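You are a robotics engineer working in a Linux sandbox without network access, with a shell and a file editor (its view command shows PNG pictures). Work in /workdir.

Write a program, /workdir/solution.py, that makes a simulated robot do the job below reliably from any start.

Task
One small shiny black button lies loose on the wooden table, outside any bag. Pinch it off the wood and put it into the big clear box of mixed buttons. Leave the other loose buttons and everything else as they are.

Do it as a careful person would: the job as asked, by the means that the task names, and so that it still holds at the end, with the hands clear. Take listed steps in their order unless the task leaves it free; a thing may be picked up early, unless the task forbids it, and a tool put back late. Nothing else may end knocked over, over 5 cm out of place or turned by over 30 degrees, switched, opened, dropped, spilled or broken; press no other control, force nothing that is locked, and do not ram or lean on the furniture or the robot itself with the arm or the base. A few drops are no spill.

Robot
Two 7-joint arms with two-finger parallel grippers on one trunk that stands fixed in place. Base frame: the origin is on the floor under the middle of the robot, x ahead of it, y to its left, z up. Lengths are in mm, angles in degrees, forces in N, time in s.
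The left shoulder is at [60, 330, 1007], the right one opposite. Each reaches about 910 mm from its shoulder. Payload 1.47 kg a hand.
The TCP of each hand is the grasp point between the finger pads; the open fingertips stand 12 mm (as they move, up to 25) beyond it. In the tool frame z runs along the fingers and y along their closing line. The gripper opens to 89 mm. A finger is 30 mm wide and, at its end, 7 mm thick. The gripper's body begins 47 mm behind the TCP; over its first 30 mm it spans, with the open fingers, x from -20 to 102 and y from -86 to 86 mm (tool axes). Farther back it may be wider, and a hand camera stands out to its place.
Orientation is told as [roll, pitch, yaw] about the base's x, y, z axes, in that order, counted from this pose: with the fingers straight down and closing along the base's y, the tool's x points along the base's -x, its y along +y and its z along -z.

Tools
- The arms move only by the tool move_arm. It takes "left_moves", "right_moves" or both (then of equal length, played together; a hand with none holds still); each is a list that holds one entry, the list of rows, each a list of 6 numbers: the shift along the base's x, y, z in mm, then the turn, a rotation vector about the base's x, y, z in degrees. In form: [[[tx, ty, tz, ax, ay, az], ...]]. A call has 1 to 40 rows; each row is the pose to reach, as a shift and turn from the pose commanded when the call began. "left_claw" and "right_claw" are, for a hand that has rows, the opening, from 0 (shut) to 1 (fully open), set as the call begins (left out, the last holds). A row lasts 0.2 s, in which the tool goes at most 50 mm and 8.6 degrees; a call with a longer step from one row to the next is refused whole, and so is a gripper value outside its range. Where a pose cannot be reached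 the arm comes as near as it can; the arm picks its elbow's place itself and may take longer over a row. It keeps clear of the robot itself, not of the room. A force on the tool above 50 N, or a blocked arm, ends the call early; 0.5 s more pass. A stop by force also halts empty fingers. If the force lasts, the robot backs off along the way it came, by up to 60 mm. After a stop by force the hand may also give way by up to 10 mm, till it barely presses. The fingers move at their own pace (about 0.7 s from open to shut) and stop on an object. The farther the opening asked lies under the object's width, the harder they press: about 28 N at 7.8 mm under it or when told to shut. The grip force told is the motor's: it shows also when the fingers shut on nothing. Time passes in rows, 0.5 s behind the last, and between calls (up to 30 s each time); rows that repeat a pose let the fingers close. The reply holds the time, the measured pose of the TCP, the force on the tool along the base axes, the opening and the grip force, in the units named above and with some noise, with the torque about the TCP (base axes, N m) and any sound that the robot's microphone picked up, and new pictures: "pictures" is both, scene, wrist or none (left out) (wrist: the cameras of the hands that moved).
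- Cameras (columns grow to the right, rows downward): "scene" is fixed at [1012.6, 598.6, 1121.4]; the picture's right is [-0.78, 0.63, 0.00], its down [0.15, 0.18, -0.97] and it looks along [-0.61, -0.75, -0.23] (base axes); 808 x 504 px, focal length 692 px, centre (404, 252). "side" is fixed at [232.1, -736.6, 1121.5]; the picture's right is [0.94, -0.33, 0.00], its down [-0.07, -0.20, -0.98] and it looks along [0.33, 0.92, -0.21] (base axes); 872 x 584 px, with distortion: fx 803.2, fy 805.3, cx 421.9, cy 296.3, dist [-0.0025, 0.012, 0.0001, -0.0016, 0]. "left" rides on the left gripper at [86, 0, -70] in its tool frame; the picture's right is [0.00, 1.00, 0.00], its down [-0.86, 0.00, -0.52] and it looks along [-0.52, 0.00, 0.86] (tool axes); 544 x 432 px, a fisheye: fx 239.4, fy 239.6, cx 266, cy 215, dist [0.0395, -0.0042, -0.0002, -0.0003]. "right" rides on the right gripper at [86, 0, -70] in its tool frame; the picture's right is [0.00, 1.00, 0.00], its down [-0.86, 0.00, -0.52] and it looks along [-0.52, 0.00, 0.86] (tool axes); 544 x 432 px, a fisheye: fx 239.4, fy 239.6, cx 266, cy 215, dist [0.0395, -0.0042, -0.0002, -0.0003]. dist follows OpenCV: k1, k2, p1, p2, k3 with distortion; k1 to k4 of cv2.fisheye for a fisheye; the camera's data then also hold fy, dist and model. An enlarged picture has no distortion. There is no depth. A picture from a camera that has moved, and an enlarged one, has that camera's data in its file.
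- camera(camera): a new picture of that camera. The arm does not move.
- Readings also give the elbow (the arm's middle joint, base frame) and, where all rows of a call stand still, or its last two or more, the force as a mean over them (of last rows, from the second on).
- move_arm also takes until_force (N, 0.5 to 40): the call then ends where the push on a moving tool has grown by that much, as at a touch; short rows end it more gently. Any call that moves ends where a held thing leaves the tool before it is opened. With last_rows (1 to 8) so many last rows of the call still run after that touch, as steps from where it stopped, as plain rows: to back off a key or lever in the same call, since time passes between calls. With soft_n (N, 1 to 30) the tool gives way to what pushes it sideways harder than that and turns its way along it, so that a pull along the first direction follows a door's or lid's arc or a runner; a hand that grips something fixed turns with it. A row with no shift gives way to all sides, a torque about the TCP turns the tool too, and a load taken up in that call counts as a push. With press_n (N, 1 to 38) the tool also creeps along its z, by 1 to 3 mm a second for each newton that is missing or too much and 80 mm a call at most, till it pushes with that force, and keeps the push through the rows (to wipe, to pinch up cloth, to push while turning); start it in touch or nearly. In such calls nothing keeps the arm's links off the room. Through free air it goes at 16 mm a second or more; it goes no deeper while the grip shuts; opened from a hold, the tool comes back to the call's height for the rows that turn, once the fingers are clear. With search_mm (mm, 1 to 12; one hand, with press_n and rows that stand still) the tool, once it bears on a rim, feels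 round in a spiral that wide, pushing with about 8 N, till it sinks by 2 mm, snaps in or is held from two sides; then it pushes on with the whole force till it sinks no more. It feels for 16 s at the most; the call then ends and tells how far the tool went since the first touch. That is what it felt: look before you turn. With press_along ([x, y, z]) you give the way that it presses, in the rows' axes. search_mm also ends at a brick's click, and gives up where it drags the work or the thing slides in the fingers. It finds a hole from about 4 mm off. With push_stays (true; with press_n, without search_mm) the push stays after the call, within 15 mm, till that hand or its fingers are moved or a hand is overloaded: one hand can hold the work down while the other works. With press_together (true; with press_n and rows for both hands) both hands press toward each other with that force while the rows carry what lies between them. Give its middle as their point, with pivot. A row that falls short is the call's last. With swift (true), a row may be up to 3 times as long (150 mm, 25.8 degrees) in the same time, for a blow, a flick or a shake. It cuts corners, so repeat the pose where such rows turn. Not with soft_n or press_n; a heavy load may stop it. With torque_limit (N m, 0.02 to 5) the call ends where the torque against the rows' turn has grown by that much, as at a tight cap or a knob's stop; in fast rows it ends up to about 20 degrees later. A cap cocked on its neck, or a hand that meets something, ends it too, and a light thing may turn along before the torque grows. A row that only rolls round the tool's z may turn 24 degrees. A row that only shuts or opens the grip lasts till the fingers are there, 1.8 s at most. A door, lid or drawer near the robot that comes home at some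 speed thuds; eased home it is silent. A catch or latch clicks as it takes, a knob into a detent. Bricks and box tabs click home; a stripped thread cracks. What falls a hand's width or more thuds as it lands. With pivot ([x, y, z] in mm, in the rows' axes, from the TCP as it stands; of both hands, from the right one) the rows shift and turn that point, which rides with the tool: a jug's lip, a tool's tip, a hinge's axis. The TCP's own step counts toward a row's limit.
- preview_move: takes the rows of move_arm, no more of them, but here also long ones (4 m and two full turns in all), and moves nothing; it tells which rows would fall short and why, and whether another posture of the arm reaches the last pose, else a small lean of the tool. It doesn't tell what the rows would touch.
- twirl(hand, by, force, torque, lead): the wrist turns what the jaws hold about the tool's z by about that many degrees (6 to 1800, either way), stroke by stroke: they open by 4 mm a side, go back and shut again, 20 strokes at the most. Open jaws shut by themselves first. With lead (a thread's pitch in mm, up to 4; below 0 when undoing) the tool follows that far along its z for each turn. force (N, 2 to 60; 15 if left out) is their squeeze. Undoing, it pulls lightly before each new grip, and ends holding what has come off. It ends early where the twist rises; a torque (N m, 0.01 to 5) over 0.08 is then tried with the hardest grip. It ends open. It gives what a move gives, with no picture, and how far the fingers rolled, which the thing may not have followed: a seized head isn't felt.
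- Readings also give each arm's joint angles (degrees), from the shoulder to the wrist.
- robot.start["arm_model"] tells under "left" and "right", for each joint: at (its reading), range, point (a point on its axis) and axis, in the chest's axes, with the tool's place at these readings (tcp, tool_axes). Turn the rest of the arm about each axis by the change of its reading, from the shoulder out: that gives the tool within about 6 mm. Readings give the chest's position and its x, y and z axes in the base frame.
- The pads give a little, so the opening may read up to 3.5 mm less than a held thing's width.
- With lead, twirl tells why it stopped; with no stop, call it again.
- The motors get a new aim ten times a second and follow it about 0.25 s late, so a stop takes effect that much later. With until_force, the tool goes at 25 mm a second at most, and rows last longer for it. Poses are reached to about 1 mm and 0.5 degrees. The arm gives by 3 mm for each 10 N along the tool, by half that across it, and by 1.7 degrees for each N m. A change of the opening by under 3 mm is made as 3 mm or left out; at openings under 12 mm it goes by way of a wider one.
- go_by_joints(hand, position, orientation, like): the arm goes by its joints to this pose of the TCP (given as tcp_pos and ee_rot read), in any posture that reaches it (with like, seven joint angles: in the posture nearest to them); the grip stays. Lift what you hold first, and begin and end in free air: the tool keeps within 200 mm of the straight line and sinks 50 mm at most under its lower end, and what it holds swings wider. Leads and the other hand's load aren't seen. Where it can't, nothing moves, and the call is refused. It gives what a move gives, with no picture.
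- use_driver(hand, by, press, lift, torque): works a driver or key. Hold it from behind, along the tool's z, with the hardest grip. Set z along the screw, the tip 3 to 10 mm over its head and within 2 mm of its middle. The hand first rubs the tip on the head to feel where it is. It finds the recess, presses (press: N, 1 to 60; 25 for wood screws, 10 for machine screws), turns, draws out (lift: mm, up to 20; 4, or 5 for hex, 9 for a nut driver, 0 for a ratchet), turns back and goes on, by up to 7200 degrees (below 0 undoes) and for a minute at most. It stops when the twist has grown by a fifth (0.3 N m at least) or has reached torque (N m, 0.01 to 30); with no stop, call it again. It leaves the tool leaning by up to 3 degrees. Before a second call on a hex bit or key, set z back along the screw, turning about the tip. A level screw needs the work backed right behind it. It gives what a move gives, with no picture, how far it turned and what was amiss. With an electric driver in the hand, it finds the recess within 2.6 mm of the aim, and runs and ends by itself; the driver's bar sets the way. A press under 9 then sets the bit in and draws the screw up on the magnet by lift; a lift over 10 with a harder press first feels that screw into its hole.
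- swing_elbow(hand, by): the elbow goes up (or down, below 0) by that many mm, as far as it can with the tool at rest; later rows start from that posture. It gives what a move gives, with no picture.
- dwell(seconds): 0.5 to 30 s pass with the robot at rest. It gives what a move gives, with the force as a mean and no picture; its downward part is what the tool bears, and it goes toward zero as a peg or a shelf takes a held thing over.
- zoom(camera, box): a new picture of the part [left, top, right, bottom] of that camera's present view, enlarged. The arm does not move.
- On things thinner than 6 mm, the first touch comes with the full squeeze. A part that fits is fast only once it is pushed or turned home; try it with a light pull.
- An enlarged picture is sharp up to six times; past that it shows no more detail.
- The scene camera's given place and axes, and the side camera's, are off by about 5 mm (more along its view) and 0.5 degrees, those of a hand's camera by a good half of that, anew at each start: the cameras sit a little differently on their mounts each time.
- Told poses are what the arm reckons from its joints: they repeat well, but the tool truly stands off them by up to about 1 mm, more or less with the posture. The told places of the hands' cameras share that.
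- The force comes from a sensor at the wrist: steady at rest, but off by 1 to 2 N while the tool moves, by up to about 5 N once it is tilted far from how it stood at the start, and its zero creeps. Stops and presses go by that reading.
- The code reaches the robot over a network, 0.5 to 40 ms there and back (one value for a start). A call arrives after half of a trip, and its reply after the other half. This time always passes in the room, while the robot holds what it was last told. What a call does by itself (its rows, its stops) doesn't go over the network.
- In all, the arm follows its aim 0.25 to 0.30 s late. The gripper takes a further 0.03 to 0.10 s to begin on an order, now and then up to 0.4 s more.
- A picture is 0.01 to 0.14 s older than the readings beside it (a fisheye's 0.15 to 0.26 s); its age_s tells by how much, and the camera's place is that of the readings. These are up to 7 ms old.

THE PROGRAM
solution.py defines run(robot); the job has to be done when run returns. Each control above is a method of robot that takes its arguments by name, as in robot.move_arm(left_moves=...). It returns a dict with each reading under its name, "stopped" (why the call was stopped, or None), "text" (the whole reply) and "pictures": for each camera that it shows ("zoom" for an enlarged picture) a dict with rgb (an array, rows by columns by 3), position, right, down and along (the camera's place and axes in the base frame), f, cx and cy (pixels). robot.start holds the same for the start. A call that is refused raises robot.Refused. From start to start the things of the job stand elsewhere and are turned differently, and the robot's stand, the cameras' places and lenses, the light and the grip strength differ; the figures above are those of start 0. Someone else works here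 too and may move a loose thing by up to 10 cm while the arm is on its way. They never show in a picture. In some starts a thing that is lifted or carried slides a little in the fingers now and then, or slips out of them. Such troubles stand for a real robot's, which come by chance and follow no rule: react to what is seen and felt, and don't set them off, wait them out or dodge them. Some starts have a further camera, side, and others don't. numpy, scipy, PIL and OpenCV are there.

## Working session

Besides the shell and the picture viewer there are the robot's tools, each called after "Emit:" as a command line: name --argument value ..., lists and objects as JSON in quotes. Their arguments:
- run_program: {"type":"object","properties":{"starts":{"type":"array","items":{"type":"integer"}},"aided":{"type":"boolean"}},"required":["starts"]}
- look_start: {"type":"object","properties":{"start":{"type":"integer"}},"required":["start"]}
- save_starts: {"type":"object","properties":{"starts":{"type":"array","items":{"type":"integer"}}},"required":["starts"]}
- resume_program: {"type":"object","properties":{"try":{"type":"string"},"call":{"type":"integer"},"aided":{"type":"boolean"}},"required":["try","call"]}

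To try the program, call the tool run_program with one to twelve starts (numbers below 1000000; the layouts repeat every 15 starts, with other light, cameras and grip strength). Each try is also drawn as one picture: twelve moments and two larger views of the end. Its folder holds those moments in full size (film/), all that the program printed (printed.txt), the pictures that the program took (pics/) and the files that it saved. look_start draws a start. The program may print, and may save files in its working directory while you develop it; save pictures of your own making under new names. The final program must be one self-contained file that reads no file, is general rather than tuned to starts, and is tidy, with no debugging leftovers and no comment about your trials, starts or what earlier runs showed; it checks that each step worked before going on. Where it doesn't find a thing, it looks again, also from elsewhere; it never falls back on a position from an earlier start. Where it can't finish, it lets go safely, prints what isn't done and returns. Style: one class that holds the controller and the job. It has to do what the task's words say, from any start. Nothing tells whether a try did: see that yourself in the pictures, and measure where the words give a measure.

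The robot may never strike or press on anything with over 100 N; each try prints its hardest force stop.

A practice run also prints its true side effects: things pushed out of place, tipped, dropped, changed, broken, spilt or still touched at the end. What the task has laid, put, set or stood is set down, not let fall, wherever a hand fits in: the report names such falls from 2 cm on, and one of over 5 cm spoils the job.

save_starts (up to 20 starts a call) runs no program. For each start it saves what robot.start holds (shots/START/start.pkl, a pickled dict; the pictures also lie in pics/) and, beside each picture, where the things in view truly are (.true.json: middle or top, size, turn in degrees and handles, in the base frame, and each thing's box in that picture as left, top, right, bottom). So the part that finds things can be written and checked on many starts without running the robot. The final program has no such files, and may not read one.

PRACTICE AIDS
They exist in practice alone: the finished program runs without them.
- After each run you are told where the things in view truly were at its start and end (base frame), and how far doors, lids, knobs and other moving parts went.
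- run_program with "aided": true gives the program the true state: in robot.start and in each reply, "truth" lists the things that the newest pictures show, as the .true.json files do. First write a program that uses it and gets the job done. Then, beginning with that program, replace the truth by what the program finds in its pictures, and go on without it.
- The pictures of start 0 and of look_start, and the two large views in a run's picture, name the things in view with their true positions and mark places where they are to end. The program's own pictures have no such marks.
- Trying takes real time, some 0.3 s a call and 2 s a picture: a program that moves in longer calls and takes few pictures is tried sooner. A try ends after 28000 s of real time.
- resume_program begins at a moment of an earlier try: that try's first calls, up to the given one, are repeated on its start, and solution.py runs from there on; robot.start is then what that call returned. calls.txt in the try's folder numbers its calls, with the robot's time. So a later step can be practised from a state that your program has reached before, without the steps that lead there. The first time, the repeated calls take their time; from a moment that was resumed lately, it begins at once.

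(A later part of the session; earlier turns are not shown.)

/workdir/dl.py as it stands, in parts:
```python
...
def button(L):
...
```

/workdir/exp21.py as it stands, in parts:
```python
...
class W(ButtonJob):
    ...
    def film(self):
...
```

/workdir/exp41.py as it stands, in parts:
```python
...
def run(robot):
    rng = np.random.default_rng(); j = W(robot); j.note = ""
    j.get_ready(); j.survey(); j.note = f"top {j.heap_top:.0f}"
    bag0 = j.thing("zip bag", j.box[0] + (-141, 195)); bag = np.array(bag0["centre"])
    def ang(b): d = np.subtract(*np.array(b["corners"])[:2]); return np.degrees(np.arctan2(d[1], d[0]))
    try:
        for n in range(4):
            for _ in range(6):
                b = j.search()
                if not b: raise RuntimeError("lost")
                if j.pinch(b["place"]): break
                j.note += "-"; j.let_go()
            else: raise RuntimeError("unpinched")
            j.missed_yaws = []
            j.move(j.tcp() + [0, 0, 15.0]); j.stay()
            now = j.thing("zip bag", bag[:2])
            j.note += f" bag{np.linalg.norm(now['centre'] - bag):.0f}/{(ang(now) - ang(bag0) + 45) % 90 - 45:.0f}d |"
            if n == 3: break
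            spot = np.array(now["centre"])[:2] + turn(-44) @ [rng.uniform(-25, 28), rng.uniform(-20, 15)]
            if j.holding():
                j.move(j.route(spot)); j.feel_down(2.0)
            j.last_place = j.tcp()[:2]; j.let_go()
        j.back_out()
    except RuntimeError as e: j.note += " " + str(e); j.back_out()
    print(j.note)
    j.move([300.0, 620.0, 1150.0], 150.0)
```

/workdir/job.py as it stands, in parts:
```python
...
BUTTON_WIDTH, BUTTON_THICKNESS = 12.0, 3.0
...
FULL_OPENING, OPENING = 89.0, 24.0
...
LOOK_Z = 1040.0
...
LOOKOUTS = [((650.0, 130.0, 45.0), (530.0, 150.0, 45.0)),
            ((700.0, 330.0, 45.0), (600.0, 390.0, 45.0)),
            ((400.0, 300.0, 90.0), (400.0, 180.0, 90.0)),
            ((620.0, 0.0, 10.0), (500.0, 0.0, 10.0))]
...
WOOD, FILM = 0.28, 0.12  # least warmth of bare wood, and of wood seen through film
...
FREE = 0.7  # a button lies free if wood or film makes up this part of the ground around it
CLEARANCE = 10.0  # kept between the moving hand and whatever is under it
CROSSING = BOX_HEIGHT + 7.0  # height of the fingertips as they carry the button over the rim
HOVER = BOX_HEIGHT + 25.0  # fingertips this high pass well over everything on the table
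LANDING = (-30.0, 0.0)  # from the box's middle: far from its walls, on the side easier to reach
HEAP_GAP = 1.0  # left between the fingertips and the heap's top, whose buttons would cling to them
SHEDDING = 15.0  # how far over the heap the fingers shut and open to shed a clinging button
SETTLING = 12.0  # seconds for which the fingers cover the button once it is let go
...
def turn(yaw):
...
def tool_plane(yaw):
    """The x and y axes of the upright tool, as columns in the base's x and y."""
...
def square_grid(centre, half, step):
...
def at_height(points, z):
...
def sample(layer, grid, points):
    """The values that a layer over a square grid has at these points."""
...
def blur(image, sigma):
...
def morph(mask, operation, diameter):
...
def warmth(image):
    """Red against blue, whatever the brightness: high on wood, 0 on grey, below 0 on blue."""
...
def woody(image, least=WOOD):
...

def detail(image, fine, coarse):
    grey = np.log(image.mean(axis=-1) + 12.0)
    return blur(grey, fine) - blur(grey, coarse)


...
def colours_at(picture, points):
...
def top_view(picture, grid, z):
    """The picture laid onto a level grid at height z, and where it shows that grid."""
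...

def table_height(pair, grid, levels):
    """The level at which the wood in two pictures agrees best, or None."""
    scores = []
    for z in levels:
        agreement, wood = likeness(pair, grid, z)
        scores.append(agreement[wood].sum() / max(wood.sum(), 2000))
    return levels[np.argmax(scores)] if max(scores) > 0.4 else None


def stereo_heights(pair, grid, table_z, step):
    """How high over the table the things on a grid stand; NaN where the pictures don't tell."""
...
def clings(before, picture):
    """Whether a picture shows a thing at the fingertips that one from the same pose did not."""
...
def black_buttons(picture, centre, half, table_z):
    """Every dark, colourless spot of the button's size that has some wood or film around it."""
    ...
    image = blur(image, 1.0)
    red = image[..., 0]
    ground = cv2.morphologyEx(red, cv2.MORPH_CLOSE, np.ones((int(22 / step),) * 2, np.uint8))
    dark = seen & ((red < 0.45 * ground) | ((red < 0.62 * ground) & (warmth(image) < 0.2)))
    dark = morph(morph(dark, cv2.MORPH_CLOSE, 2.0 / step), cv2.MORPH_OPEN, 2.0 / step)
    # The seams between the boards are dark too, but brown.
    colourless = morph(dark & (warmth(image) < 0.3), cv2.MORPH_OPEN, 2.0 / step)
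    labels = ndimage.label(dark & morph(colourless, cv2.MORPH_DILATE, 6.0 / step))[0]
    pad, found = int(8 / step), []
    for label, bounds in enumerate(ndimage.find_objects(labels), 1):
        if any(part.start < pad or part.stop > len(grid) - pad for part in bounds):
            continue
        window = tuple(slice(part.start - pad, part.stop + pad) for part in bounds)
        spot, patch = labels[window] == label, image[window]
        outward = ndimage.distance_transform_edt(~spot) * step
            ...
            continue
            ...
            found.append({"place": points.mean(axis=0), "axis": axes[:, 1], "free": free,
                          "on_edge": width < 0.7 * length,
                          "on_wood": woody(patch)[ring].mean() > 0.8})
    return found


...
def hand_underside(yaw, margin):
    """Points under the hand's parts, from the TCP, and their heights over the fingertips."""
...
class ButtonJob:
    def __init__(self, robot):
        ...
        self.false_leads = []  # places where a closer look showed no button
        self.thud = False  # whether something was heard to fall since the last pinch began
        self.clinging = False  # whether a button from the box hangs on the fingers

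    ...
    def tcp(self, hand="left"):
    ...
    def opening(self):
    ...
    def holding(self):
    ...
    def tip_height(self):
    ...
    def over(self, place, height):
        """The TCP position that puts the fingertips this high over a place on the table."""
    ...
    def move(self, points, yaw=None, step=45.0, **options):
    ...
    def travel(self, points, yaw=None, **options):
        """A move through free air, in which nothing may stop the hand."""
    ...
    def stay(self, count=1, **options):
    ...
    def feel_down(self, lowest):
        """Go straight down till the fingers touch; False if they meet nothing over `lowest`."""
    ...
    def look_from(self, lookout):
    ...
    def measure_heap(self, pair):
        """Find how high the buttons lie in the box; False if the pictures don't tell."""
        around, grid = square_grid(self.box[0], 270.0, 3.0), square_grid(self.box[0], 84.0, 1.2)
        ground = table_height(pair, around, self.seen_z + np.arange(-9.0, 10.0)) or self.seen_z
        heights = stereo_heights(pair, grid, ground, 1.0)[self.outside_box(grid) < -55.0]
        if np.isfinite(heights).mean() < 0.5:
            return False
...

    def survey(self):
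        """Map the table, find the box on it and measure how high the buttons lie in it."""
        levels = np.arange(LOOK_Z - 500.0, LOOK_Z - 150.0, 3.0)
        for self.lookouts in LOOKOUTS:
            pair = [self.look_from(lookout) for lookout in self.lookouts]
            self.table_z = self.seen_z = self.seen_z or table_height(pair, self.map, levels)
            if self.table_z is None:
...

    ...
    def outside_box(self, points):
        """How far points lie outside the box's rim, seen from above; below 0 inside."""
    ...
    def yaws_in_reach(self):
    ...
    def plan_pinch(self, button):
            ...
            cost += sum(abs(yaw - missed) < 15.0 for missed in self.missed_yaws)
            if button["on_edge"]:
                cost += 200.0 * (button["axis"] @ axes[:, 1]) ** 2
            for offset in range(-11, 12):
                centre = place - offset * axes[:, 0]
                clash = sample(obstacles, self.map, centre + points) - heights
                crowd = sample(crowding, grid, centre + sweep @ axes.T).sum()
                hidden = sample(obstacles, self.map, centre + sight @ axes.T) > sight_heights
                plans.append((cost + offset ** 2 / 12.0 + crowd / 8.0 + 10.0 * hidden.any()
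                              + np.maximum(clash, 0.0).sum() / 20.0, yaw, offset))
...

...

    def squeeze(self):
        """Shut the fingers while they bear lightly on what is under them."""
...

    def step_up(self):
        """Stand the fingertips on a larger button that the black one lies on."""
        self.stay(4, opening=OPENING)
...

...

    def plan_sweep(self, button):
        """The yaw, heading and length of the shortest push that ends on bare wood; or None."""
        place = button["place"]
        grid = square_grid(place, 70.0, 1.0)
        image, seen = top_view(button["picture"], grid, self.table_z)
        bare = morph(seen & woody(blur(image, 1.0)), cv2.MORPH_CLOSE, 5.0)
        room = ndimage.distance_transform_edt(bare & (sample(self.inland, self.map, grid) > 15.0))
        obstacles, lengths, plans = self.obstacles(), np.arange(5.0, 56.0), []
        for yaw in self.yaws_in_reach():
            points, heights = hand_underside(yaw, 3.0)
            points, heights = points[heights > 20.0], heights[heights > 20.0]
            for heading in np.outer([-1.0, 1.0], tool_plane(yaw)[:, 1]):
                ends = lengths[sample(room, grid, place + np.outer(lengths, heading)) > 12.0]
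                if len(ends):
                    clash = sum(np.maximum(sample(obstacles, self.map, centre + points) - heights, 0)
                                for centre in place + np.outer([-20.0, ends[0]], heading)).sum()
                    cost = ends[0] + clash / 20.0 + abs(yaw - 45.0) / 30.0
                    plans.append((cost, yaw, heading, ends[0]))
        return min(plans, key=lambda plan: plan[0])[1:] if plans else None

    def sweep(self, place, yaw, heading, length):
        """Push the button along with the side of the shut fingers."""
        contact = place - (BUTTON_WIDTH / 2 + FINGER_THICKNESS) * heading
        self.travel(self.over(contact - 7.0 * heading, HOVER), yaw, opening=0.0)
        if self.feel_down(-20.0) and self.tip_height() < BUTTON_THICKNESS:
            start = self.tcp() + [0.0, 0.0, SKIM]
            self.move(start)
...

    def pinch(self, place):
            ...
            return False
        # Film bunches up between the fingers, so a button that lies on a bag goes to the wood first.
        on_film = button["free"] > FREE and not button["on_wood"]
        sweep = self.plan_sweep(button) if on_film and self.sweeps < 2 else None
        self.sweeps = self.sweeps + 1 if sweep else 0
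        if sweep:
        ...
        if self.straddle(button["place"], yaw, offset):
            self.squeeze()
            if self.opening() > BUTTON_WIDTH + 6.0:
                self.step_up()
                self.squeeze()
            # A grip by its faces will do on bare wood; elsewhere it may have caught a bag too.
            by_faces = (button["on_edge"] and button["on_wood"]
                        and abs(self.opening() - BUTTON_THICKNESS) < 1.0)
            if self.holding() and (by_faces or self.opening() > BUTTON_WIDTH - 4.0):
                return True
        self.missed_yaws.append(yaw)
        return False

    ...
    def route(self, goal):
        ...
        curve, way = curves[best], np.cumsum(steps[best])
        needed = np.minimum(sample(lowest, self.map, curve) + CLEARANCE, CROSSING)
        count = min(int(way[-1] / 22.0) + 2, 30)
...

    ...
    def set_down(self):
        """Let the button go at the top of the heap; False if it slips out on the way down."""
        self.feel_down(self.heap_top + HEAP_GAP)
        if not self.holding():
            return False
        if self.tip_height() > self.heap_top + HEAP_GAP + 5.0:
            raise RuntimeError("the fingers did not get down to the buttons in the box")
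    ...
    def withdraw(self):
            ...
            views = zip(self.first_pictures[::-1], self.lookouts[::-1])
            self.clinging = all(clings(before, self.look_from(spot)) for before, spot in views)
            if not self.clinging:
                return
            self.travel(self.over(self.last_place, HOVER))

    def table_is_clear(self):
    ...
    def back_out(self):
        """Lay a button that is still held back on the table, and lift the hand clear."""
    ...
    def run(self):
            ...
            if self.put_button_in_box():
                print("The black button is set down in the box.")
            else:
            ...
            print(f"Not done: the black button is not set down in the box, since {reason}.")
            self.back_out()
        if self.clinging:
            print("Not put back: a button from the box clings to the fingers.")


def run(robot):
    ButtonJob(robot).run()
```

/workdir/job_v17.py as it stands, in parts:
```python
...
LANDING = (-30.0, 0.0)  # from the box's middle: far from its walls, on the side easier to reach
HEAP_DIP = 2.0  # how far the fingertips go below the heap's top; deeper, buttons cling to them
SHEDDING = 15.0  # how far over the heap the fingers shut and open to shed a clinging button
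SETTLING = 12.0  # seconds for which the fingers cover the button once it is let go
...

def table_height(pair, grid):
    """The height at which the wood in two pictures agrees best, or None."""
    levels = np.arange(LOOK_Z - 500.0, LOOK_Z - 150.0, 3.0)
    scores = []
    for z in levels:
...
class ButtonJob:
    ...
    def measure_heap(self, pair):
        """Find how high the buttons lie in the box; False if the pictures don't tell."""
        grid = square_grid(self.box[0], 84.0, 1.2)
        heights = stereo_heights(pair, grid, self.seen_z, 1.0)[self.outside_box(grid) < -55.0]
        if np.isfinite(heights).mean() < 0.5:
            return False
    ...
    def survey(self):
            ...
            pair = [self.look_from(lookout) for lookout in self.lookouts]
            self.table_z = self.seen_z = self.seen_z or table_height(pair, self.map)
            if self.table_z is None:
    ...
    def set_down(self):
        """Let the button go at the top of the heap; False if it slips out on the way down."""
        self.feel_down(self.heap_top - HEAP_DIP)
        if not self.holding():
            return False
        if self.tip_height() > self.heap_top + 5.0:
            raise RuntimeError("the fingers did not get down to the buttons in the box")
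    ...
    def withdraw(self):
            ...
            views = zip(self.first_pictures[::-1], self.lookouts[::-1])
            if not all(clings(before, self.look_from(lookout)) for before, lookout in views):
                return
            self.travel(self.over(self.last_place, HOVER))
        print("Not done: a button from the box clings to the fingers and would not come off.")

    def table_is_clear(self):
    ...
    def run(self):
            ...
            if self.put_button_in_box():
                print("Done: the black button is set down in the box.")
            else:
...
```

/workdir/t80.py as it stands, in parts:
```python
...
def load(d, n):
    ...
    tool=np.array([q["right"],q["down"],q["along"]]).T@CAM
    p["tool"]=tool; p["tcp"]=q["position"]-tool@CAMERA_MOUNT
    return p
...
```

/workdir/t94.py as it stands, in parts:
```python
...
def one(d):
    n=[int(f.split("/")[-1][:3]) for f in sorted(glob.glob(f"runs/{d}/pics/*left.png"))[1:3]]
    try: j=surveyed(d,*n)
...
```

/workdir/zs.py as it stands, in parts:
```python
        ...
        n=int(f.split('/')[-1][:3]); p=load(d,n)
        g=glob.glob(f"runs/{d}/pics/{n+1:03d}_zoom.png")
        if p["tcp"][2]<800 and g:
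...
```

Emit:
run_program --starts '[1187,1188,1189,1190,1192,1194]' --aided true

```text
start 1187: the program ran to its end; ended at 271 s after 290 calls; force stops 0; side effects: none; picture: runs/120_start1187/film.png
truly, at the start (base frame, mm): small button middle [536.0, 95.0, 741.0], turned 137.0 degrees; button box middle [722.0, -71.0, 779.0], turned -44.0 degrees; baseball cap middle [578.0, 316.0, 768.0]; zip bag middle [581.0, 124.0, 740.0]; large button middle [625.0, 71.0, 742.0], turned 12.0 degrees; large button middle [608.0, 43.0, 742.0], turned 52.0 degrees; large button middle [652.0, 87.0, 742.0], turned -28.0 degrees; small button middle [692.0, 108.0, 741.0], turned 79.0 degrees; zip bag middle [720.0, 133.0, 741.0]
truly, at the end (base frame, mm): small button middle [764.0, 36.0, 746.0], turned -37.0 degrees; button box middle [722.0, -71.0, 779.0], turned -44.0 degrees
top 67 h-0.1w12.0 bag0/0d | S28>27- S18>30- h0.5w0.0- h0.1w12.0 bag18/-9d | S38>42- S17>10- h0.1w12.0 bag8/2d | S26>26- h1.2w1.5- lost

start 1188: the program ran to its end; ended at 238 s after 215 calls; force stops 0; side effects: none; picture: runs/120_start1188/film.png
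truly, at the start (base frame, mm): small button middle [439.0, 176.0, 741.0], turned 110.0 degrees; button box middle [687.0, -35.0, 779.0], turned -44.0 degrees; baseball cap middle [542.0, 352.0, 768.0]; zip bag middle [546.0, 160.0, 740.0]; large button middle [590.0, 107.0, 742.0], turned 12.0 degrees; large button middle [573.0, 79.0, 742.0], turned 52.0 degrees; large button middle [616.0, 122.0, 742.0], turned -28.0 degrees; small button middle [656.0, 144.0, 741.0], turned 79.0 degrees; zip bag middle [685.0, 169.0, 741.0]; zip bag middle [716.0, 244.0, 741.0]; zip bag middle [716.0, 227.0, 740.0]
truly, at the end (base frame, mm): small button middle [576.0, 250.0, 741.0], turned 98.0 degrees; button box middle [687.0, -35.0, 779.0], turned -44.0 degrees
top 70 h0.0w12.1 bag0/0d | h0.2w12.1 bag0/0d | S21>26- h0.1w11.7 bag4/9d | S23>24- S17>22- h1.0w0.0- h1.0w0.0- h1.0w0.0- h0.3w12.1 bag6/-4d |

start 1189: the program ran to its end; ended at 251 s after 244 calls; force stops 0; side effects: none; picture: runs/120_start1189/film.png
truly, at the start (base frame, mm): small button middle [474.0, 209.0, 741.0], turned -42.0 degrees; button box middle [722.0, -70.0, 779.0], turned -44.0 degrees; baseball cap middle [577.0, 317.0, 768.0]; zip bag middle [581.0, 124.0, 740.0]
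truly, at the end (base frame, mm): small button middle [531.0, 177.0, 741.0], turned -155.0 degrees; button box middle [722.0, -70.0, 779.0], turned -44.0 degrees
top 69 h0.0w12.0 bag0/0d | S35>57- h0.7w0.0- h0.1w11.6 bag7/8d | S24>41- h0.2w11.6 bag9/8d | S21>20- h1.0w0.0- S5>14- h0.2w11.6 bag7/10d |

start 1190: the program ran to its end; ended at 296 s after 342 calls; force stops 0; side effects: none; picture: runs/120_start1190/film.png
truly, at the start (base frame, mm): small button middle [415.0, 275.0, 741.0], turned 134.0 degrees; button box middle [722.0, 0.0, 779.0], turned -44.0 degrees; baseball cap middle [577.0, 387.0, 768.0]; zip bag middle [581.0, 195.0, 740.0]; large button middle [625.0, 142.0, 742.0], turned 12.0 degrees; large button middle [608.0, 114.0, 742.0], turned 52.0 degrees; large button middle [652.0, 158.0, 742.0], turned -28.0 degrees; small button middle [692.0, 179.0, 741.0], turned 79.0 degrees; zip bag middle [720.0, 204.0, 741.0]; zip bag middle [752.0, 280.0, 741.0]; zip bag middle [752.0, 262.0, 740.0]
truly, at the end (base frame, mm): small button middle [527.0, 257.0, 746.0], turned -42.0 degrees; button box middle [722.0, 0.0, 779.0], turned -44.0 degrees
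top 69 h0.0w12.1 bag0/0d | S38>37- S23>22- h0.9w0.0- h0.5w2.4- h0.1w11.6 bag23/-3d | S17>41- h0.0w12.1 bag22/-3d | S34>34- S22>25- h1.3w0.0- S14>22- lost

start 1192: the program ran to its end; ended at 229 s after 213 calls; force stops 0; side effects: none; picture: runs/120_start1192/film.png
truly, at the start (base frame, mm): small button middle [407.0, 207.0, 741.0], turned -171.0 degrees; button box middle [722.0, -70.0, 779.0], turned -44.0 degrees; baseball cap middle [577.0, 317.0, 768.0]; zip bag middle [581.0, 124.0, 740.0]; large button middle [625.0, 71.0, 742.0], turned 12.0 degrees; large button middle [608.0, 44.0, 742.0], turned 52.0 degrees; large button middle [652.0, 87.0, 742.0], turned -28.0 degrees; small button middle [692.0, 109.0, 741.0], turned 79.0 degrees
truly, at the end (base frame, mm): small button middle [573.0, 102.0, 741.0], turned 16.0 degrees; button box middle [722.0, -70.0, 779.0], turned -44.0 degrees
top 70 h0.1w12.0 bag0/0d | S32>53- h0.8w0.0- h0.2w12.0 bag15/1d | S29>27- S17>9- h0.1w12.0 bag18/-2d | S22>13- S17>17- h0.0w12.0 bag16/-7d |

start 1194: the program ran to its end; ended at 181 s after 170 calls; force stops 0; side effects: work bag was pushed out of place; picture: runs/120_start1194/film.png
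truly, at the start (base frame, mm): small button middle [421.0, 159.0, 741.0], turned 60.0 degrees; button box middle [722.0, -70.0, 779.0], turned -44.0 degrees; baseball cap middle [577.0, 317.0, 768.0]; zip bag middle [581.0, 124.0, 740.0]; large button middle [625.0, 71.0, 742.0], turned 12.0 degrees; large button middle [652.0, 87.0, 742.0], turned -28.0 degrees; large button middle [608.0, 44.0, 742.0], turned 52.0 degrees; small button middle [692.0, 109.0, 741.0], turned 79.0 degrees; zip bag middle [720.0, 133.0, 741.0]; zip bag middle [752.0, 209.0, 741.0]; zip bag middle [752.0, 191.0, 740.0]; zip bag middle [783.0, 235.0, 742.0]
truly, at the end (base frame, mm): small button middle [521.0, 117.0, 746.0], turned -170.0 degrees; button box middle [722.0, -70.0, 779.0], turned -44.0 degrees
top 69 h0.0w12.1 bag0/0d | S34>25- S21>20- h0.4w2.7- h0.0w2.7 bag12/14d | h0.2w2.7 bag62/27d | h0.3w2.7 bag120/18d |
```

```bash
cd /workdir; cat > zs2.py <<'E'
import glob, cv2, numpy as np, sys
from t80 import *
ims=[]
for d in sys.argv[1:]:
    fs=sorted(glob.glob(f"runs/{d}/pics/*left.png"))[5:]
    for f in fs:
        n=int(f.split('/')[-1][:3]); p=load(d,n)
        g=glob.glob(f"runs/{d}/pics/{n+1:03d}_zoom.png"); g2=glob.glob(f"runs/{d}/pics/{n+2:03d}_zoom.png")
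        if not g or g2 or p["tcp"][2]>900: continue
        z=load(d,n+1)
        if p["tcp"][2]<800: im=z["rgb"]
        else:
            c=z["position"]+z["along"]*(740-z["position"][2])/z["along"][2]
            t=np.arange(-60,60,.5); im=colours_at(z,at_height(c[:2]+np.dstack(np.meshgrid(t,-t))@turn(-44).T,741.))[0].astype(np.uint8)
        im=cv2.resize(im[...,::-1],(170,170),interpolation=cv2.INTER_AREA); cv2.putText(im,f"{d[-2:]} {n}",(3,14),0,.5,(0,255,255),1); ims.append(im)
while len(ims)%9: ims.append(ims[0]*0)
cv2.imwrite("v/m.png", np.vstack([np.hstack(ims[i:i+9]) for i in range(0,len(ims),9)]))
E
python3 zs2.py 120_start1187 120_start1188 120_start1194
```

```text
(no output)
```

View /workdir/v/m.png

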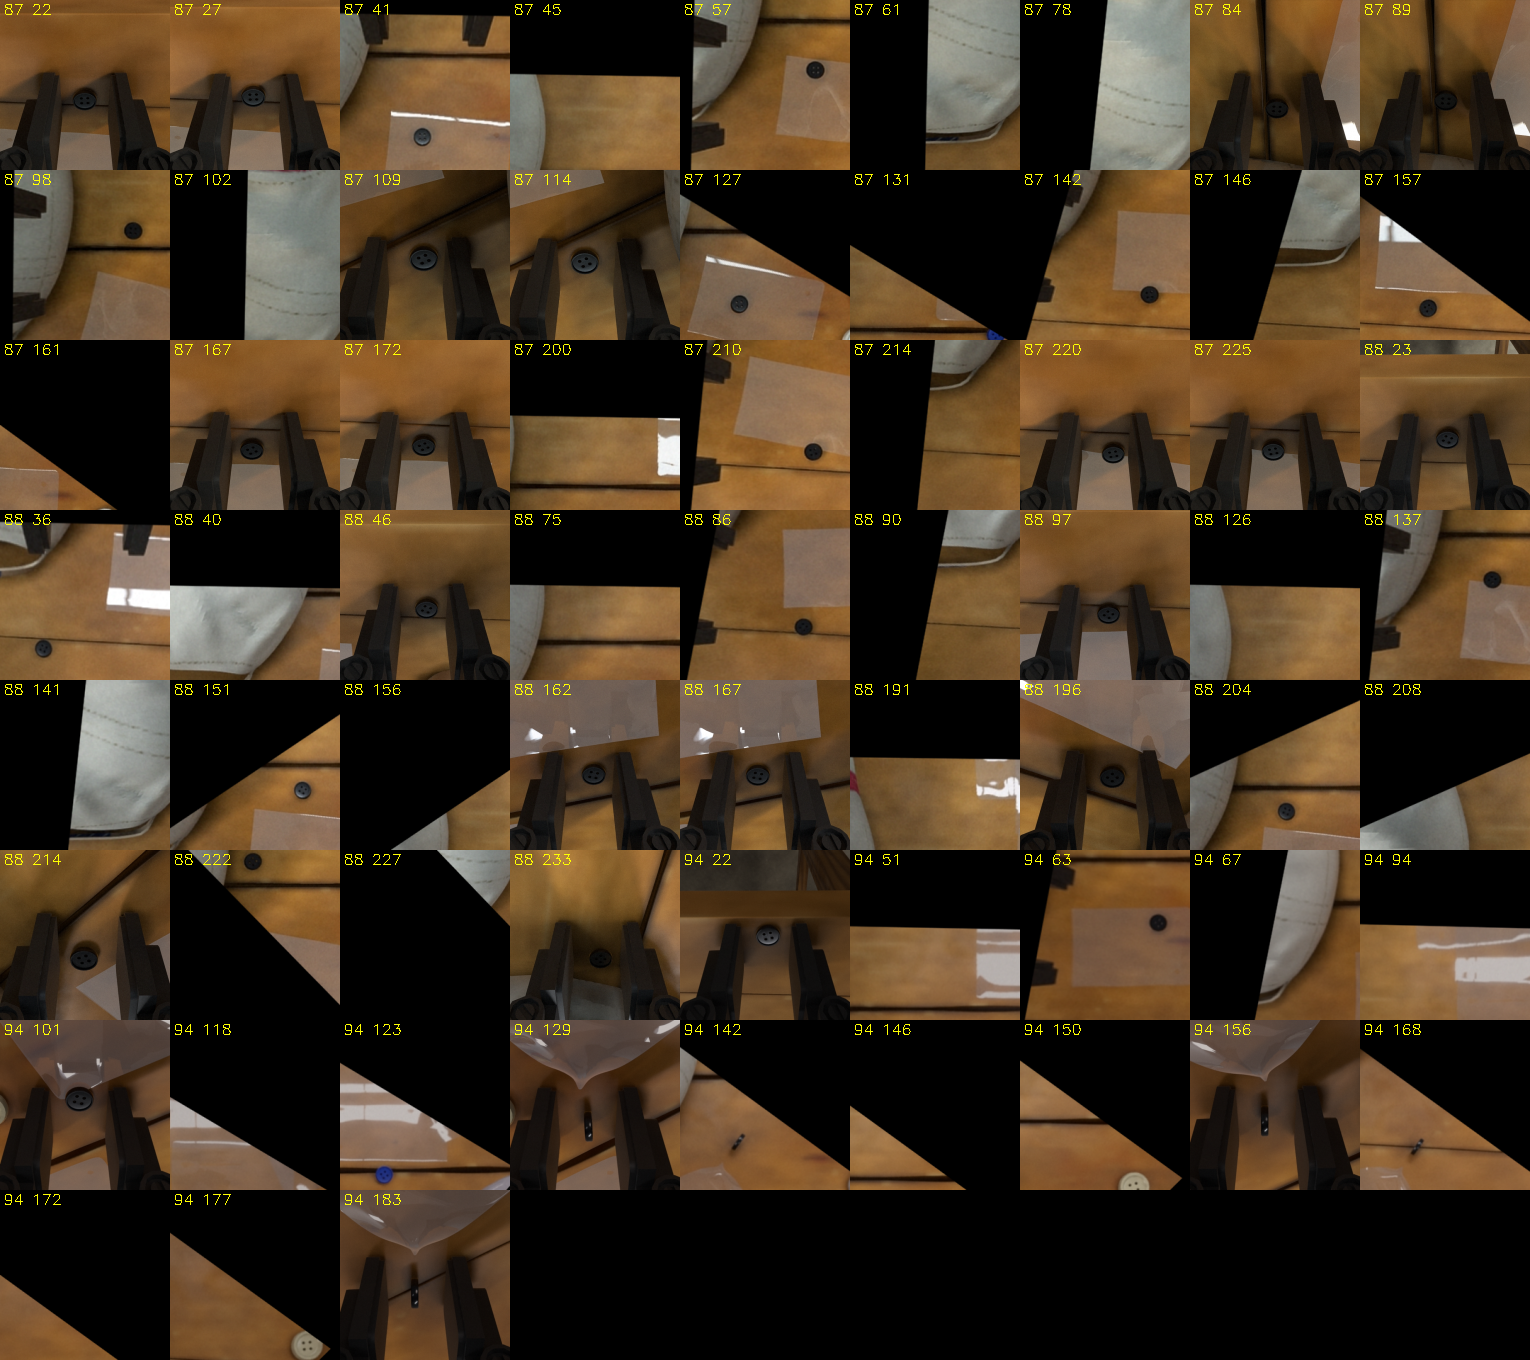

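```bash
cd /workdir; cat > t95.py <<'E'
import glob, cv2, numpy as np, sys, pickle
from t80 import *
out=[]
for d in sys.argv[1:]:
    fs=sorted(glob.glob(f"runs/{d}/pics/*left.png"))[3:]
    for f in fs:
        n=int(f.split('/')[-1][:3]); p=load(d,n)
        g=glob.glob(f"runs/{d}/pics/{n+1:03d}_zoom.png"); g2=glob.glob(f"runs/{d}/pics/{n+2:03d}_zoom.png")
        if not g or g2 or not 850<p["tcp"][2]<900: continue
        z=load(d,n+1); bs=black_buttons(z,z["position"][:2],70.,740.)
        bs=[b for b in bs if np.linalg.norm(b["place"]-z["position"][:2])<15]
        if bs: out.append((d,n,{**bs[0],"picture":z}))
pickle.dump(out,open("closeups.pkl","wb")); print(len(out))
E
python3 t95.py $(cd runs; ls -d 120_*); cat > t96.py <<'E'
import pickle
from t80 import *
L=pickle.load(open("closeups.pkl","rb")); ims=[]
for d,n,b in L:
    grid=square_grid(b["place"],60.,1.); im,seen=top_view(b["picture"],grid,740.)
    w=warmth(blur(im,1.0)); wood=np.percentile(w[seen],80)
    r=np.clip(w/wood,0,1.2); c=cv2.applyColorMap((r/1.2*255).astype(np.uint8),cv2.COLORMAP_JET)
    a=im[...,::-1].astype(np.uint8).copy(); m=morph(seen&(w>0.8*wood),cv2.MORPH_CLOSE,5.)
    cv2.drawContours(a,cv2.findContours(m.astype(np.uint8),cv2.RETR_LIST,cv2.CHAIN_APPROX_NONE)[0],-1,(0,255,0),1)
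    t=np.hstack([a,c]); cv2.putText(t,f"{d[-2:]} {n} {int(b['on_wood'])} {wood:.2f}",(2,11),0,.4,(255,255,255),1); ims.append(t)
ims=ims[::2][:36]
while len(ims)%6: ims.append(ims[0]*0)
cv2.imwrite("v/m.png", np.vstack([np.hstack(ims[i:i+6]) for i in range(0,len(ims),6)]))
E
python3 t96.py
```

```text
55
```

View /workdir/v/m.png

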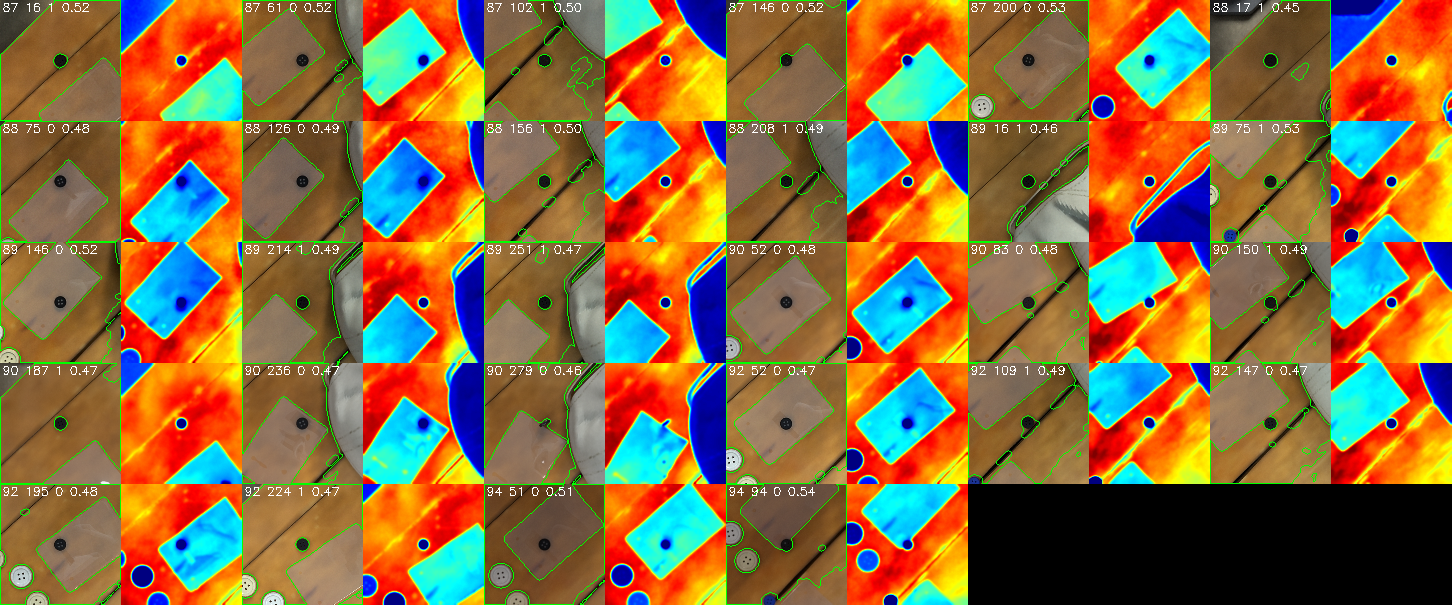

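```bash
cd /workdir; python3 - <<'E'
s=open("job.py").read()
def rep(a,b):
    global s
    assert s.count(a)==1,(s.count(a),a); s=s.replace(a,b)
rep('''def detail(image, fine, coarse):
''','''def bare_wood(image, seen):
    """Where a view of the table is nearly as warm as its warmest parts, so that no film lies."""
    return seen & woody(image, max(WOOD, 0.65 * np.percentile(warmth(image) * seen, 80)))


def detail(image, fine, coarse):
''')
rep('''    pad, found = int(8 / step), []
''','''    film = morph(woody(image, FILM) & ~bare_wood(image, seen), cv2.MORPH_OPEN, 7.0 / step)
    pad, found = int(8 / step), []
''')
rep('''                          "on_edge": width < 0.7 * length,
''','''                          "on_edge": width < 0.7 * length, "by_film": film[window][ring].any(),
''')
a=s.index("    def plan_sweep"); b=s.index("    def sweep(")
s=s[:a]+'''    def plan_sweep(self, button):
        """The yaw, heading and length of a short push that ends on open wood; or None."""
        place = button["place"]
        grid = square_grid(place, 80.0, 1.0)
        image, seen = top_view(button["picture"], grid, self.table_z)
        own_spot = np.linalg.norm(grid - place, axis=-1) < 9.0
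        room = ndimage.distance_transform_edt(
            morph(bare_wood(blur(image, 1.0), seen) | own_spot, cv2.MORPH_CLOSE, 5.0))
        obstacles, lengths, plans = self.obstacles(), np.arange(5.0, 56.0, 2.0), []
        for yaw in self.yaws_in_reach():
            points, heights = hand_underside(yaw, 3.0)
            points, heights = points[heights > 20.0], heights[heights > 20.0]
            for heading in np.outer([-1.0, 1.0], tool_plane(yaw)[:, 1]):
                ends = place + np.outer(lengths, heading)
                centres = np.array([place - 20.0 * heading, *ends])[:, None]
                clash = np.maximum(sample(obstacles, self.map, centres + points) - heights, 0.0)
                # A button that is pushed may tip on its edge and roll on.
                overrun = sample(self.inland, self.map, ends + 25.0 * heading)
                space = np.minimum(sample(room, grid, ends), 22.0)
                costs = (lengths - 3.0 * space + np.maximum(30.0 - overrun, 0.0)
                         + (clash[0] + clash[1:]).sum(axis=-1) / 20.0 + abs(yaw - 45.0) / 30.0)
                plans += [(cost, yaw, heading, length)
                          for cost, length in zip(costs[space > 12.0], lengths[space > 12.0])]
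        return min(plans, key=lambda plan: plan[0])[1:] if plans else None

'''+s[b:]
rep('''        # Film bunches up between the fingers, so a button that lies on a bag goes to the wood first.
        on_film = button["free"] > FREE and not button["on_wood"]
        sweep = self.plan_sweep(button) if on_film and self.sweeps < 2 else None
''','''        # Film bunches up between the fingers, so a button on a bag is first pushed to the wood.
        sweep = self.plan_sweep(button) if button["by_film"] and self.sweeps < 3 else None
''')
rep('''            by_faces = (button["on_edge"] and button["on_wood"]
''','''            by_faces = (button["on_edge"] and button["on_wood"] and not button["by_film"]
''')
open("job.py","w").write(s)
E
awk 'length>100{print FILENAME": "FNR}' job.py
cat > t97.py <<'E'
import glob, sys
from t80 import *
from multiprocessing import Pool
cv2.setNumThreads(1)
def one(d):
    for f in sorted(glob.glob(f"runs/{d}/pics/*left.png"))[3:]:
        n=int(f.split('/')[-1][:3]); p=load(d,n)
        if 850<p["tcp"][2]<900 and glob.glob(f"runs/{d}/pics/{n+1:03d}_zoom.png"):
            z=load(d,n+1); bs=[b for b in black_buttons(z,z["position"][:2],70.,740.) if np.linalg.norm(b["place"]-z["position"][:2])<20]
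            return (d,n,bs[0]["by_film"],bs[0]["on_wood"]) if bs else None
if __name__=="__main__":
    ds=[d.split("/")[1] for d in sorted(glob.glob("runs/*_start*")) if int(d[5:8])>=47 and len(glob.glob(d+"/pics/*left.png"))>4]
    R=[r for r in Pool(2).map(one,ds) if r]; print(len(R),[r for r in R if r[2] or not r[3]])
E
time python3 t97.py | sed 's/np\.//g'; python3 t95.py $(cd runs; ls -d 120_*); python3 - <<'E'
import pickle
print(" ".join(f"{d[-2:]}:{n}:{int(b['by_film'])}{int(b['on_wood'])}" for d,n,b in pickle.load(open("/workdir/closeups.pkl","rb"))))
E
```

```text
313 [('047_start99', 17, True_, True_), ('074_start1029', 16, True_, True_), ('080_start1044', 16, True_, True_), ('102_start1164', 16, True_, True_), ('113_start1179', 16, True_, True_), ('120_start1194', 16, True_, True_)]
55
87:16:01 87:45:10 87:61:10 87:98:11 87:102:01 87:131:10 87:146:10 87:161:11 87:200:10 87:214:11 88:17:01 88:40:01 88:75:10 88:90:01 88:126:10 88:141:10 88:156:01 88:191:01 88:208:11 88:227:01 89:16:01 89:57:10 89:75:01 89:106:01 89:146:10 89:199:10 89:214:11 89:237:11 89:251:01 90:17:01 90:52:10 90:67:10 90:83:10 90:117:11 90:150:11 90:172:10 90:187:01 90:221:10 90:236:10 90:250:11 90:279:10 92:17:01 92:52:10 92:71:01 92:109:01 92:132:10 92:147:10 92:173:11 92:195:10 92:209:10 92:224:01 94:16:11 94:51:10 94:67:10 94:94:10
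real	0m12.197s
user	0m18.193s
sys	0m1.895s
```

```bash
cd /workdir; python3 - <<'E'
s=open("job.py").read()
def rep(a,b):
    global s
    assert s.count(a)==1,(s.count(a),a); s=s.replace(a,b)
rep('''                          "on_edge": width < 0.7 * length, "by_film": film[window][ring].any(),
''','''                          "on_edge": width < 0.7 * length,
                          "film": grid[window][film[window] & ring],
''')
rep('''        # Film bunches up between the fingers, so a button on a bag is first pushed to the wood.
        sweep = self.plan_sweep(button) if button["by_film"] and self.sweeps < 3 else None
''','''        # Film bunches up between the fingers, so a button on a bag is first pushed to the wood.
        by_film = (sample(self.inland, self.map, button["film"]) > 20.0).any()
        sweep = self.plan_sweep(button) if by_film and self.sweeps < 3 else None
''')
rep('''and not button["by_film"]
''','''and not by_film
''')
open("job.py","w").write(s)
E
python3 - <<'E'
import sys; sys.path.insert(0,"/workdir")
from job import *
print(sample(np.zeros((5,5)), square_grid((0,0),2,1), np.zeros((0,2))))
E
cat job.py exp41.py > solution.py
```

```text
[]
```

Emit:
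run_program --starts '[1195,1197,1200,1202,1203,1204,1205,1209]' --aided true

```text
start 1195: the program ran to its end; ended at 212 s after 356 calls; force stops 0; side effects: none; picture: runs/121_start1195/film.png
truly, at the start (base frame, mm): small button middle [428.0, 274.0, 741.0], turned 79.0 degrees; button box middle [722.0, 0.0, 779.0], turned -44.0 degrees; baseball cap middle [577.0, 387.0, 768.0]; zip bag middle [581.0, 195.0, 740.0]; large button middle [608.0, 114.0, 742.0], turned 52.0 degrees; large button middle [625.0, 142.0, 742.0], turned 12.0 degrees; large button middle [652.0, 158.0, 742.0], turned -28.0 degrees; small button middle [692.0, 179.0, 741.0], turned 79.0 degrees
truly, at the end (base frame, mm): small button middle [577.0, 181.0, 746.0], turned -46.0 degrees; button box middle [722.0, 0.0, 779.0], turned -44.0 degrees
top 67 h0.0w12.0 bag0/0d | h0.1w2.8- h0.0w2.8 bag9/-18d |-- lost

start 1197: the program ran to its end; ended at 187 s after 213 calls; force stops 0; side effects: none; picture: runs/121_start1197/film.png
truly, at the start (base frame, mm): small button middle [538.0, 53.0, 741.0], turned -79.0 degrees; button box middle [722.0, -71.0, 779.0], turned -44.0 degrees; baseball cap middle [578.0, 316.0, 768.0]; zip bag middle [581.0, 124.0, 740.0]; large button middle [625.0, 71.0, 742.0], turned 12.0 degrees; large button middle [608.0, 43.0, 742.0], turned 52.0 degrees; large button middle [652.0, 87.0, 742.0], turned -28.0 degrees; small button middle [692.0, 108.0, 741.0], turned 79.0 degrees; zip bag middle [720.0, 133.0, 741.0]
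truly, at the end (base frame, mm): small button middle [573.0, 150.0, 741.0], turned 136.0 degrees; button box middle [722.0, -71.0, 779.0], turned -44.0 degrees
top 69 h0.0w12.0 bag0/0d | S27>25- S17>16- h0.0w12.0 bag7/-7d | S35>39- h0.1w12.0 bag2/-8d | lost

start 1200: the program ran to its end; ended at 204 s after 163 calls; force stops 0; side effects: none; picture: runs/121_start1200/film.png
truly, at the start (base frame, mm): small button middle [443.0, 164.0, 741.0], turned 13.0 degrees; button box middle [652.0, -70.0, 779.0], turned -44.0 degrees; baseball cap middle [507.0, 317.0, 768.0]; zip bag middle [511.0, 124.0, 740.0]; large button middle [554.0, 71.0, 742.0], turned 12.0 degrees; large button middle [581.0, 87.0, 742.0], turned -28.0 degrees; large button middle [538.0, 44.0, 742.0], turned 52.0 degrees; small button middle [621.0, 109.0, 741.0], turned 79.0 degrees; zip bag middle [649.0, 133.0, 741.0]; zip bag middle [681.0, 209.0, 741.0]; zip bag middle [681.0, 191.0, 740.0]; zip bag middle [713.0, 235.0, 742.0]
truly, at the end (base frame, mm): small button middle [556.0, 114.0, 741.0], turned -48.0 degrees; button box middle [652.0, -70.0, 779.0], turned -44.0 degrees
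top 71 h0.0w12.1 bag0/0d | S47>54- S29>26- h0.1w12.1 bag15/-22d | S35>14- S27>25- h0.0w12.1 bag8/-20d | S39>38- h0.0w12.1 bag9/-11d |

start 1202: the program ran to its end; ended at 98 s after 140 calls; force stops 0; side effects: button black on the floor; button black was dropped, not set down; small button was let fall 67 cm into its place; picture: runs/121_start1202/film.png
truly, at the start (base frame, mm): small button middle [536.0, 95.0, 741.0], turned 137.0 degrees; button box middle [722.0, -70.0, 779.0], turned -44.0 degrees; baseball cap middle [577.0, 317.0, 768.0]; zip bag middle [581.0, 124.0, 740.0]; large button middle [608.0, 44.0, 742.0], turned 52.0 degrees; large button middle [625.0, 71.0, 742.0], turned 12.0 degrees; large button middle [652.0, 87.0, 742.0], turned -28.0 degrees; small button middle [692.0, 109.0, 741.0], turned 79.0 degrees; zip bag middle [720.0, 133.0, 741.0]; zip bag middle [752.0, 209.0, 741.0]; zip bag middle [752.0, 191.0, 740.0]
truly, at the end (base frame, mm): small button middle [435.0, 8.0, 1.0], turned -25.0 degrees; button box middle [722.0, -70.0, 779.0], turned -44.0 degrees
top 70 h0.1w12.1 bag0/0d | S43>-83- lost

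start 1203: the program ran to its end; ended at 133 s after 180 calls; force stops 0; side effects: button black on the floor; picture: runs/121_start1203/film.png
truly, at the start (base frame, mm): small button middle [439.0, 176.0, 741.0], turned 110.0 degrees; button box middle [687.0, -35.0, 779.0], turned -44.0 degrees; baseball cap middle [542.0, 352.0, 768.0]; zip bag middle [546.0, 160.0, 740.0]; large button middle [590.0, 107.0, 742.0], turned 12.0 degrees; large button middle [573.0, 79.0, 742.0], turned 52.0 degrees; large button middle [616.0, 122.0, 742.0], turned -28.0 degrees; small button middle [656.0, 144.0, 741.0], turned 79.0 degrees
truly, at the end (base frame, mm): small button middle [483.0, 147.0, 1.0], turned 75.0 degrees; button box middle [687.0, -35.0, 779.0], turned -44.0 degrees
top 70 h0.0w12.0 bag0/0d | S43>44- h0.1w11.5 bag7/4d | S39>45- lost

start 1204: the program ran to its end; ended at 322 s after 306 calls; force stops 0; side effects: none; picture: runs/121_start1204/film.png
truly, at the start (base frame, mm): small button middle [474.0, 209.0, 741.0], turned -42.0 degrees; button box middle [722.0, -71.0, 779.0], turned -44.0 degrees; baseball cap middle [578.0, 316.0, 768.0]; zip bag middle [581.0, 124.0, 740.0]; large button middle [608.0, 43.0, 742.0], turned 52.0 degrees; large button middle [625.0, 71.0, 742.0], turned 12.0 degrees
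truly, at the end (base frame, mm): small button middle [700.0, 298.0, 746.0], turned 10.0 degrees; button box middle [722.0, -71.0, 779.0], turned -44.0 degrees
top 67 h0.1w11.8 bag0/0d | S49>24- S35>32- h0.1w11.8 bag16/-19d | S49>55- S11>3- h0.0w11.8 bag28/-23d | S47>47- S55>46- S15>17- h1.0w0.0- h0.9w0.0- h0.9w3.0 bag39/-25d |

start 1205: the program ran to its end; ended at 242 s after 209 calls; force stops 0; side effects: none; picture: runs/121_start1205/film.png
truly, at the start (base frame, mm): small button middle [415.0, 275.0, 741.0], turned 134.0 degrees; button box middle [722.0, 0.0, 779.0], turned -44.0 degrees; baseball cap middle [577.0, 387.0, 768.0]; large button middle [608.0, 114.0, 742.0], turned 52.0 degrees; zip bag middle [581.0, 195.0, 740.0]; large button middle [625.0, 142.0, 742.0], turned 12.0 degrees
truly, at the end (base frame, mm): small button middle [626.0, 162.0, 741.0], turned -174.0 degrees; button box middle [722.0, 0.0, 779.0], turned -44.0 degrees
top 70 h0.1w12.2 bag0/0d | h-0.1w12.2 bag0/0d | S33>34- h0.0w12.2 bag8/-1d | S47>25- S7>6- S5>-3-- S5>-3- S5>-5- unpinched

start 1209: the program ran to its end; ended at 209 s after 183 calls; force stops 0; side effects: none; picture: runs/121_start1209/film.png
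truly, at the start (base frame, mm): small button middle [421.0, 159.0, 741.0], turned 60.0 degrees; button box middle [722.0, -71.0, 779.0], turned -44.0 degrees; baseball cap middle [578.0, 316.0, 768.0]; zip bag middle [581.0, 124.0, 740.0]; large button middle [625.0, 71.0, 742.0], turned 12.0 degrees; large button middle [608.0, 43.0, 742.0], turned 52.0 degrees; large button middle [652.0, 87.0, 742.0], turned -28.0 degrees
truly, at the end (base frame, mm): small button middle [574.0, 141.0, 741.0], turned 18.0 degrees; button box middle [722.0, -71.0, 779.0], turned -44.0 degrees
top 68 h0.0w12.0 bag0/0d | S39>39- S19>17- h0.0w11.6 bag12/1d | S39>38- S19>18- h0.1w12.0 bag33/-2d | S47>42- h0.0w12.0 bag31/-5d |
```

```bash
cd /workdir; cp job.py job_sweep.py; python3 - <<'E'
s=open("job_v17.py").read()
def rep(a,b):
    global s
    assert s.count(a)==1,(s.count(a),a); s=s.replace(a,b)
rep('''HEAP_DIP = 2.0  # how far the fingertips go below the heap's top; deeper, buttons cling to them
''','''HEAP_GAP = 1.0  # left between the fingertips and the heap's top, whose buttons would cling to them
''')
rep('''def table_height(pair, grid):
    """The height at which the wood in two pictures agrees best, or None."""
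    levels = np.arange(LOOK_Z - 500.0, LOOK_Z - 150.0, 3.0)
''','''def table_height(pair, grid, levels):
    """The level at which the wood in two pictures agrees best, or None."""
''')
rep('''        grid = square_grid(self.box[0], 84.0, 1.2)
        heights = stereo_heights(pair, grid, self.seen_z, 1.0)[self.outside_box(grid) < -55.0]
''','''        around, grid = square_grid(self.box[0], 270.0, 3.0), square_grid(self.box[0], 84.0, 1.2)
        ground = table_height(pair, around, self.seen_z + np.arange(-9.0, 10.0)) or self.seen_z
        heights = stereo_heights(pair, grid, ground, 1.0)[self.outside_box(grid) < -55.0]
''')
rep('''        for self.lookouts in LOOKOUTS:
''','''        levels = np.arange(LOOK_Z - 500.0, LOOK_Z - 150.0, 3.0)
        for self.lookouts in LOOKOUTS:
''')
rep("table_height(pair, self.map)","table_height(pair, self.map, levels)")
rep("self.feel_down(self.heap_top - HEAP_DIP)","self.feel_down(self.heap_top + HEAP_GAP)")
rep("self.tip_height() > self.heap_top + 5.0","self.tip_height() > self.heap_top + HEAP_GAP + 5.0")
rep('''        self.thud = False  # whether something was heard to fall since the last pinch began
''','''        self.overhang = 0.0  # how far the held button stands out below the fingertips
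        self.thud = False  # whether something was heard to fall since the last pinch began
        self.clinging = False  # whether a button from the box hangs on the fingers
''')
rep('''            if not all(clings(before, self.look_from(lookout)) for before, lookout in views):
                return
            self.travel(self.over(self.last_place, HOVER))
        print("Not done: a button from the box clings to the fingers and would not come off.")
''','''            self.clinging = all(clings(before, self.look_from(spot)) for before, spot in views)
            if not self.clinging:
                return
            self.travel(self.over(self.last_place, HOVER))
''')
rep('''print("Done: the black button is set down in the box.")''','''print("The black button is set down in the box.")''')
rep('''            self.back_out()


''','''            self.back_out()
        if self.clinging:
            print("Not put back: a button from the box clings to the fingers.")


''')
open("job_v18b.py","w").write(s)
rep('''    def step_up(self):
''','''    def grip_faces(self):
        """Take a button that stands on edge by its upper half, clear of any bag under it."""
        self.overhang = BUTTON_WIDTH / 2
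        self.move(self.tcp() + [0.0, 0.0, self.overhang])
        self.stay(4, opening=0.0)
        return self.holding() and abs(self.opening() - BUTTON_THICKNESS) < 1.0

    def grip_edges(self):
        """Take a button that lies flat by its edges."""
        self.overhang = 0.0
        self.squeeze()
        if self.opening() > BUTTON_WIDTH + 6.0:
            self.step_up()
            self.squeeze()
        return self.holding() and self.opening() > BUTTON_WIDTH - 4.0

    def step_up(self):
''')
a=s.index('''            self.squeeze()
            if self.opening() > BUTTON_WIDTH + 6.0:
                self.step_up()
                self.squeeze()
            # A grip'''); b=s.index("        self.missed_yaws.append(yaw)")
s=s[:a]+'''            if button["on_edge"]:
                if self.grip_faces():
                    return True
                self.stay(4, opening=OPENING)
                self.feel_down(-20.0)
            if self.grip_edges():
                return True
'''+s[b:]
rep("needed = np.minimum(sample(lowest, self.map, curve) + CLEARANCE, CROSSING)","needed = np.minimum(sample(lowest, self.map, curve) + CLEARANCE, CROSSING) + self.overhang")
open("job.py","w").write(s)
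e=open("exp41.py").read()
a=e.index("    def sweep"); b=e.index("    def squeeze")
e=e[:a]+'''    def grip_faces(self):
        h = self.tip_height(); r = ButtonJob.grip_faces(self); self.note += f" F{h:.1f}w{self.opening():.1f}"; return r
'''+e[b:]
e=e.replace("if n == 3: break","if n == 3 or j.overhang: break")
open("exp42.py","w").write(e)
E
awk 'length>100{print FILENAME": "FNR}' job.py; cat job.py exp42.py > solution.py
```

```text
(no output)
```

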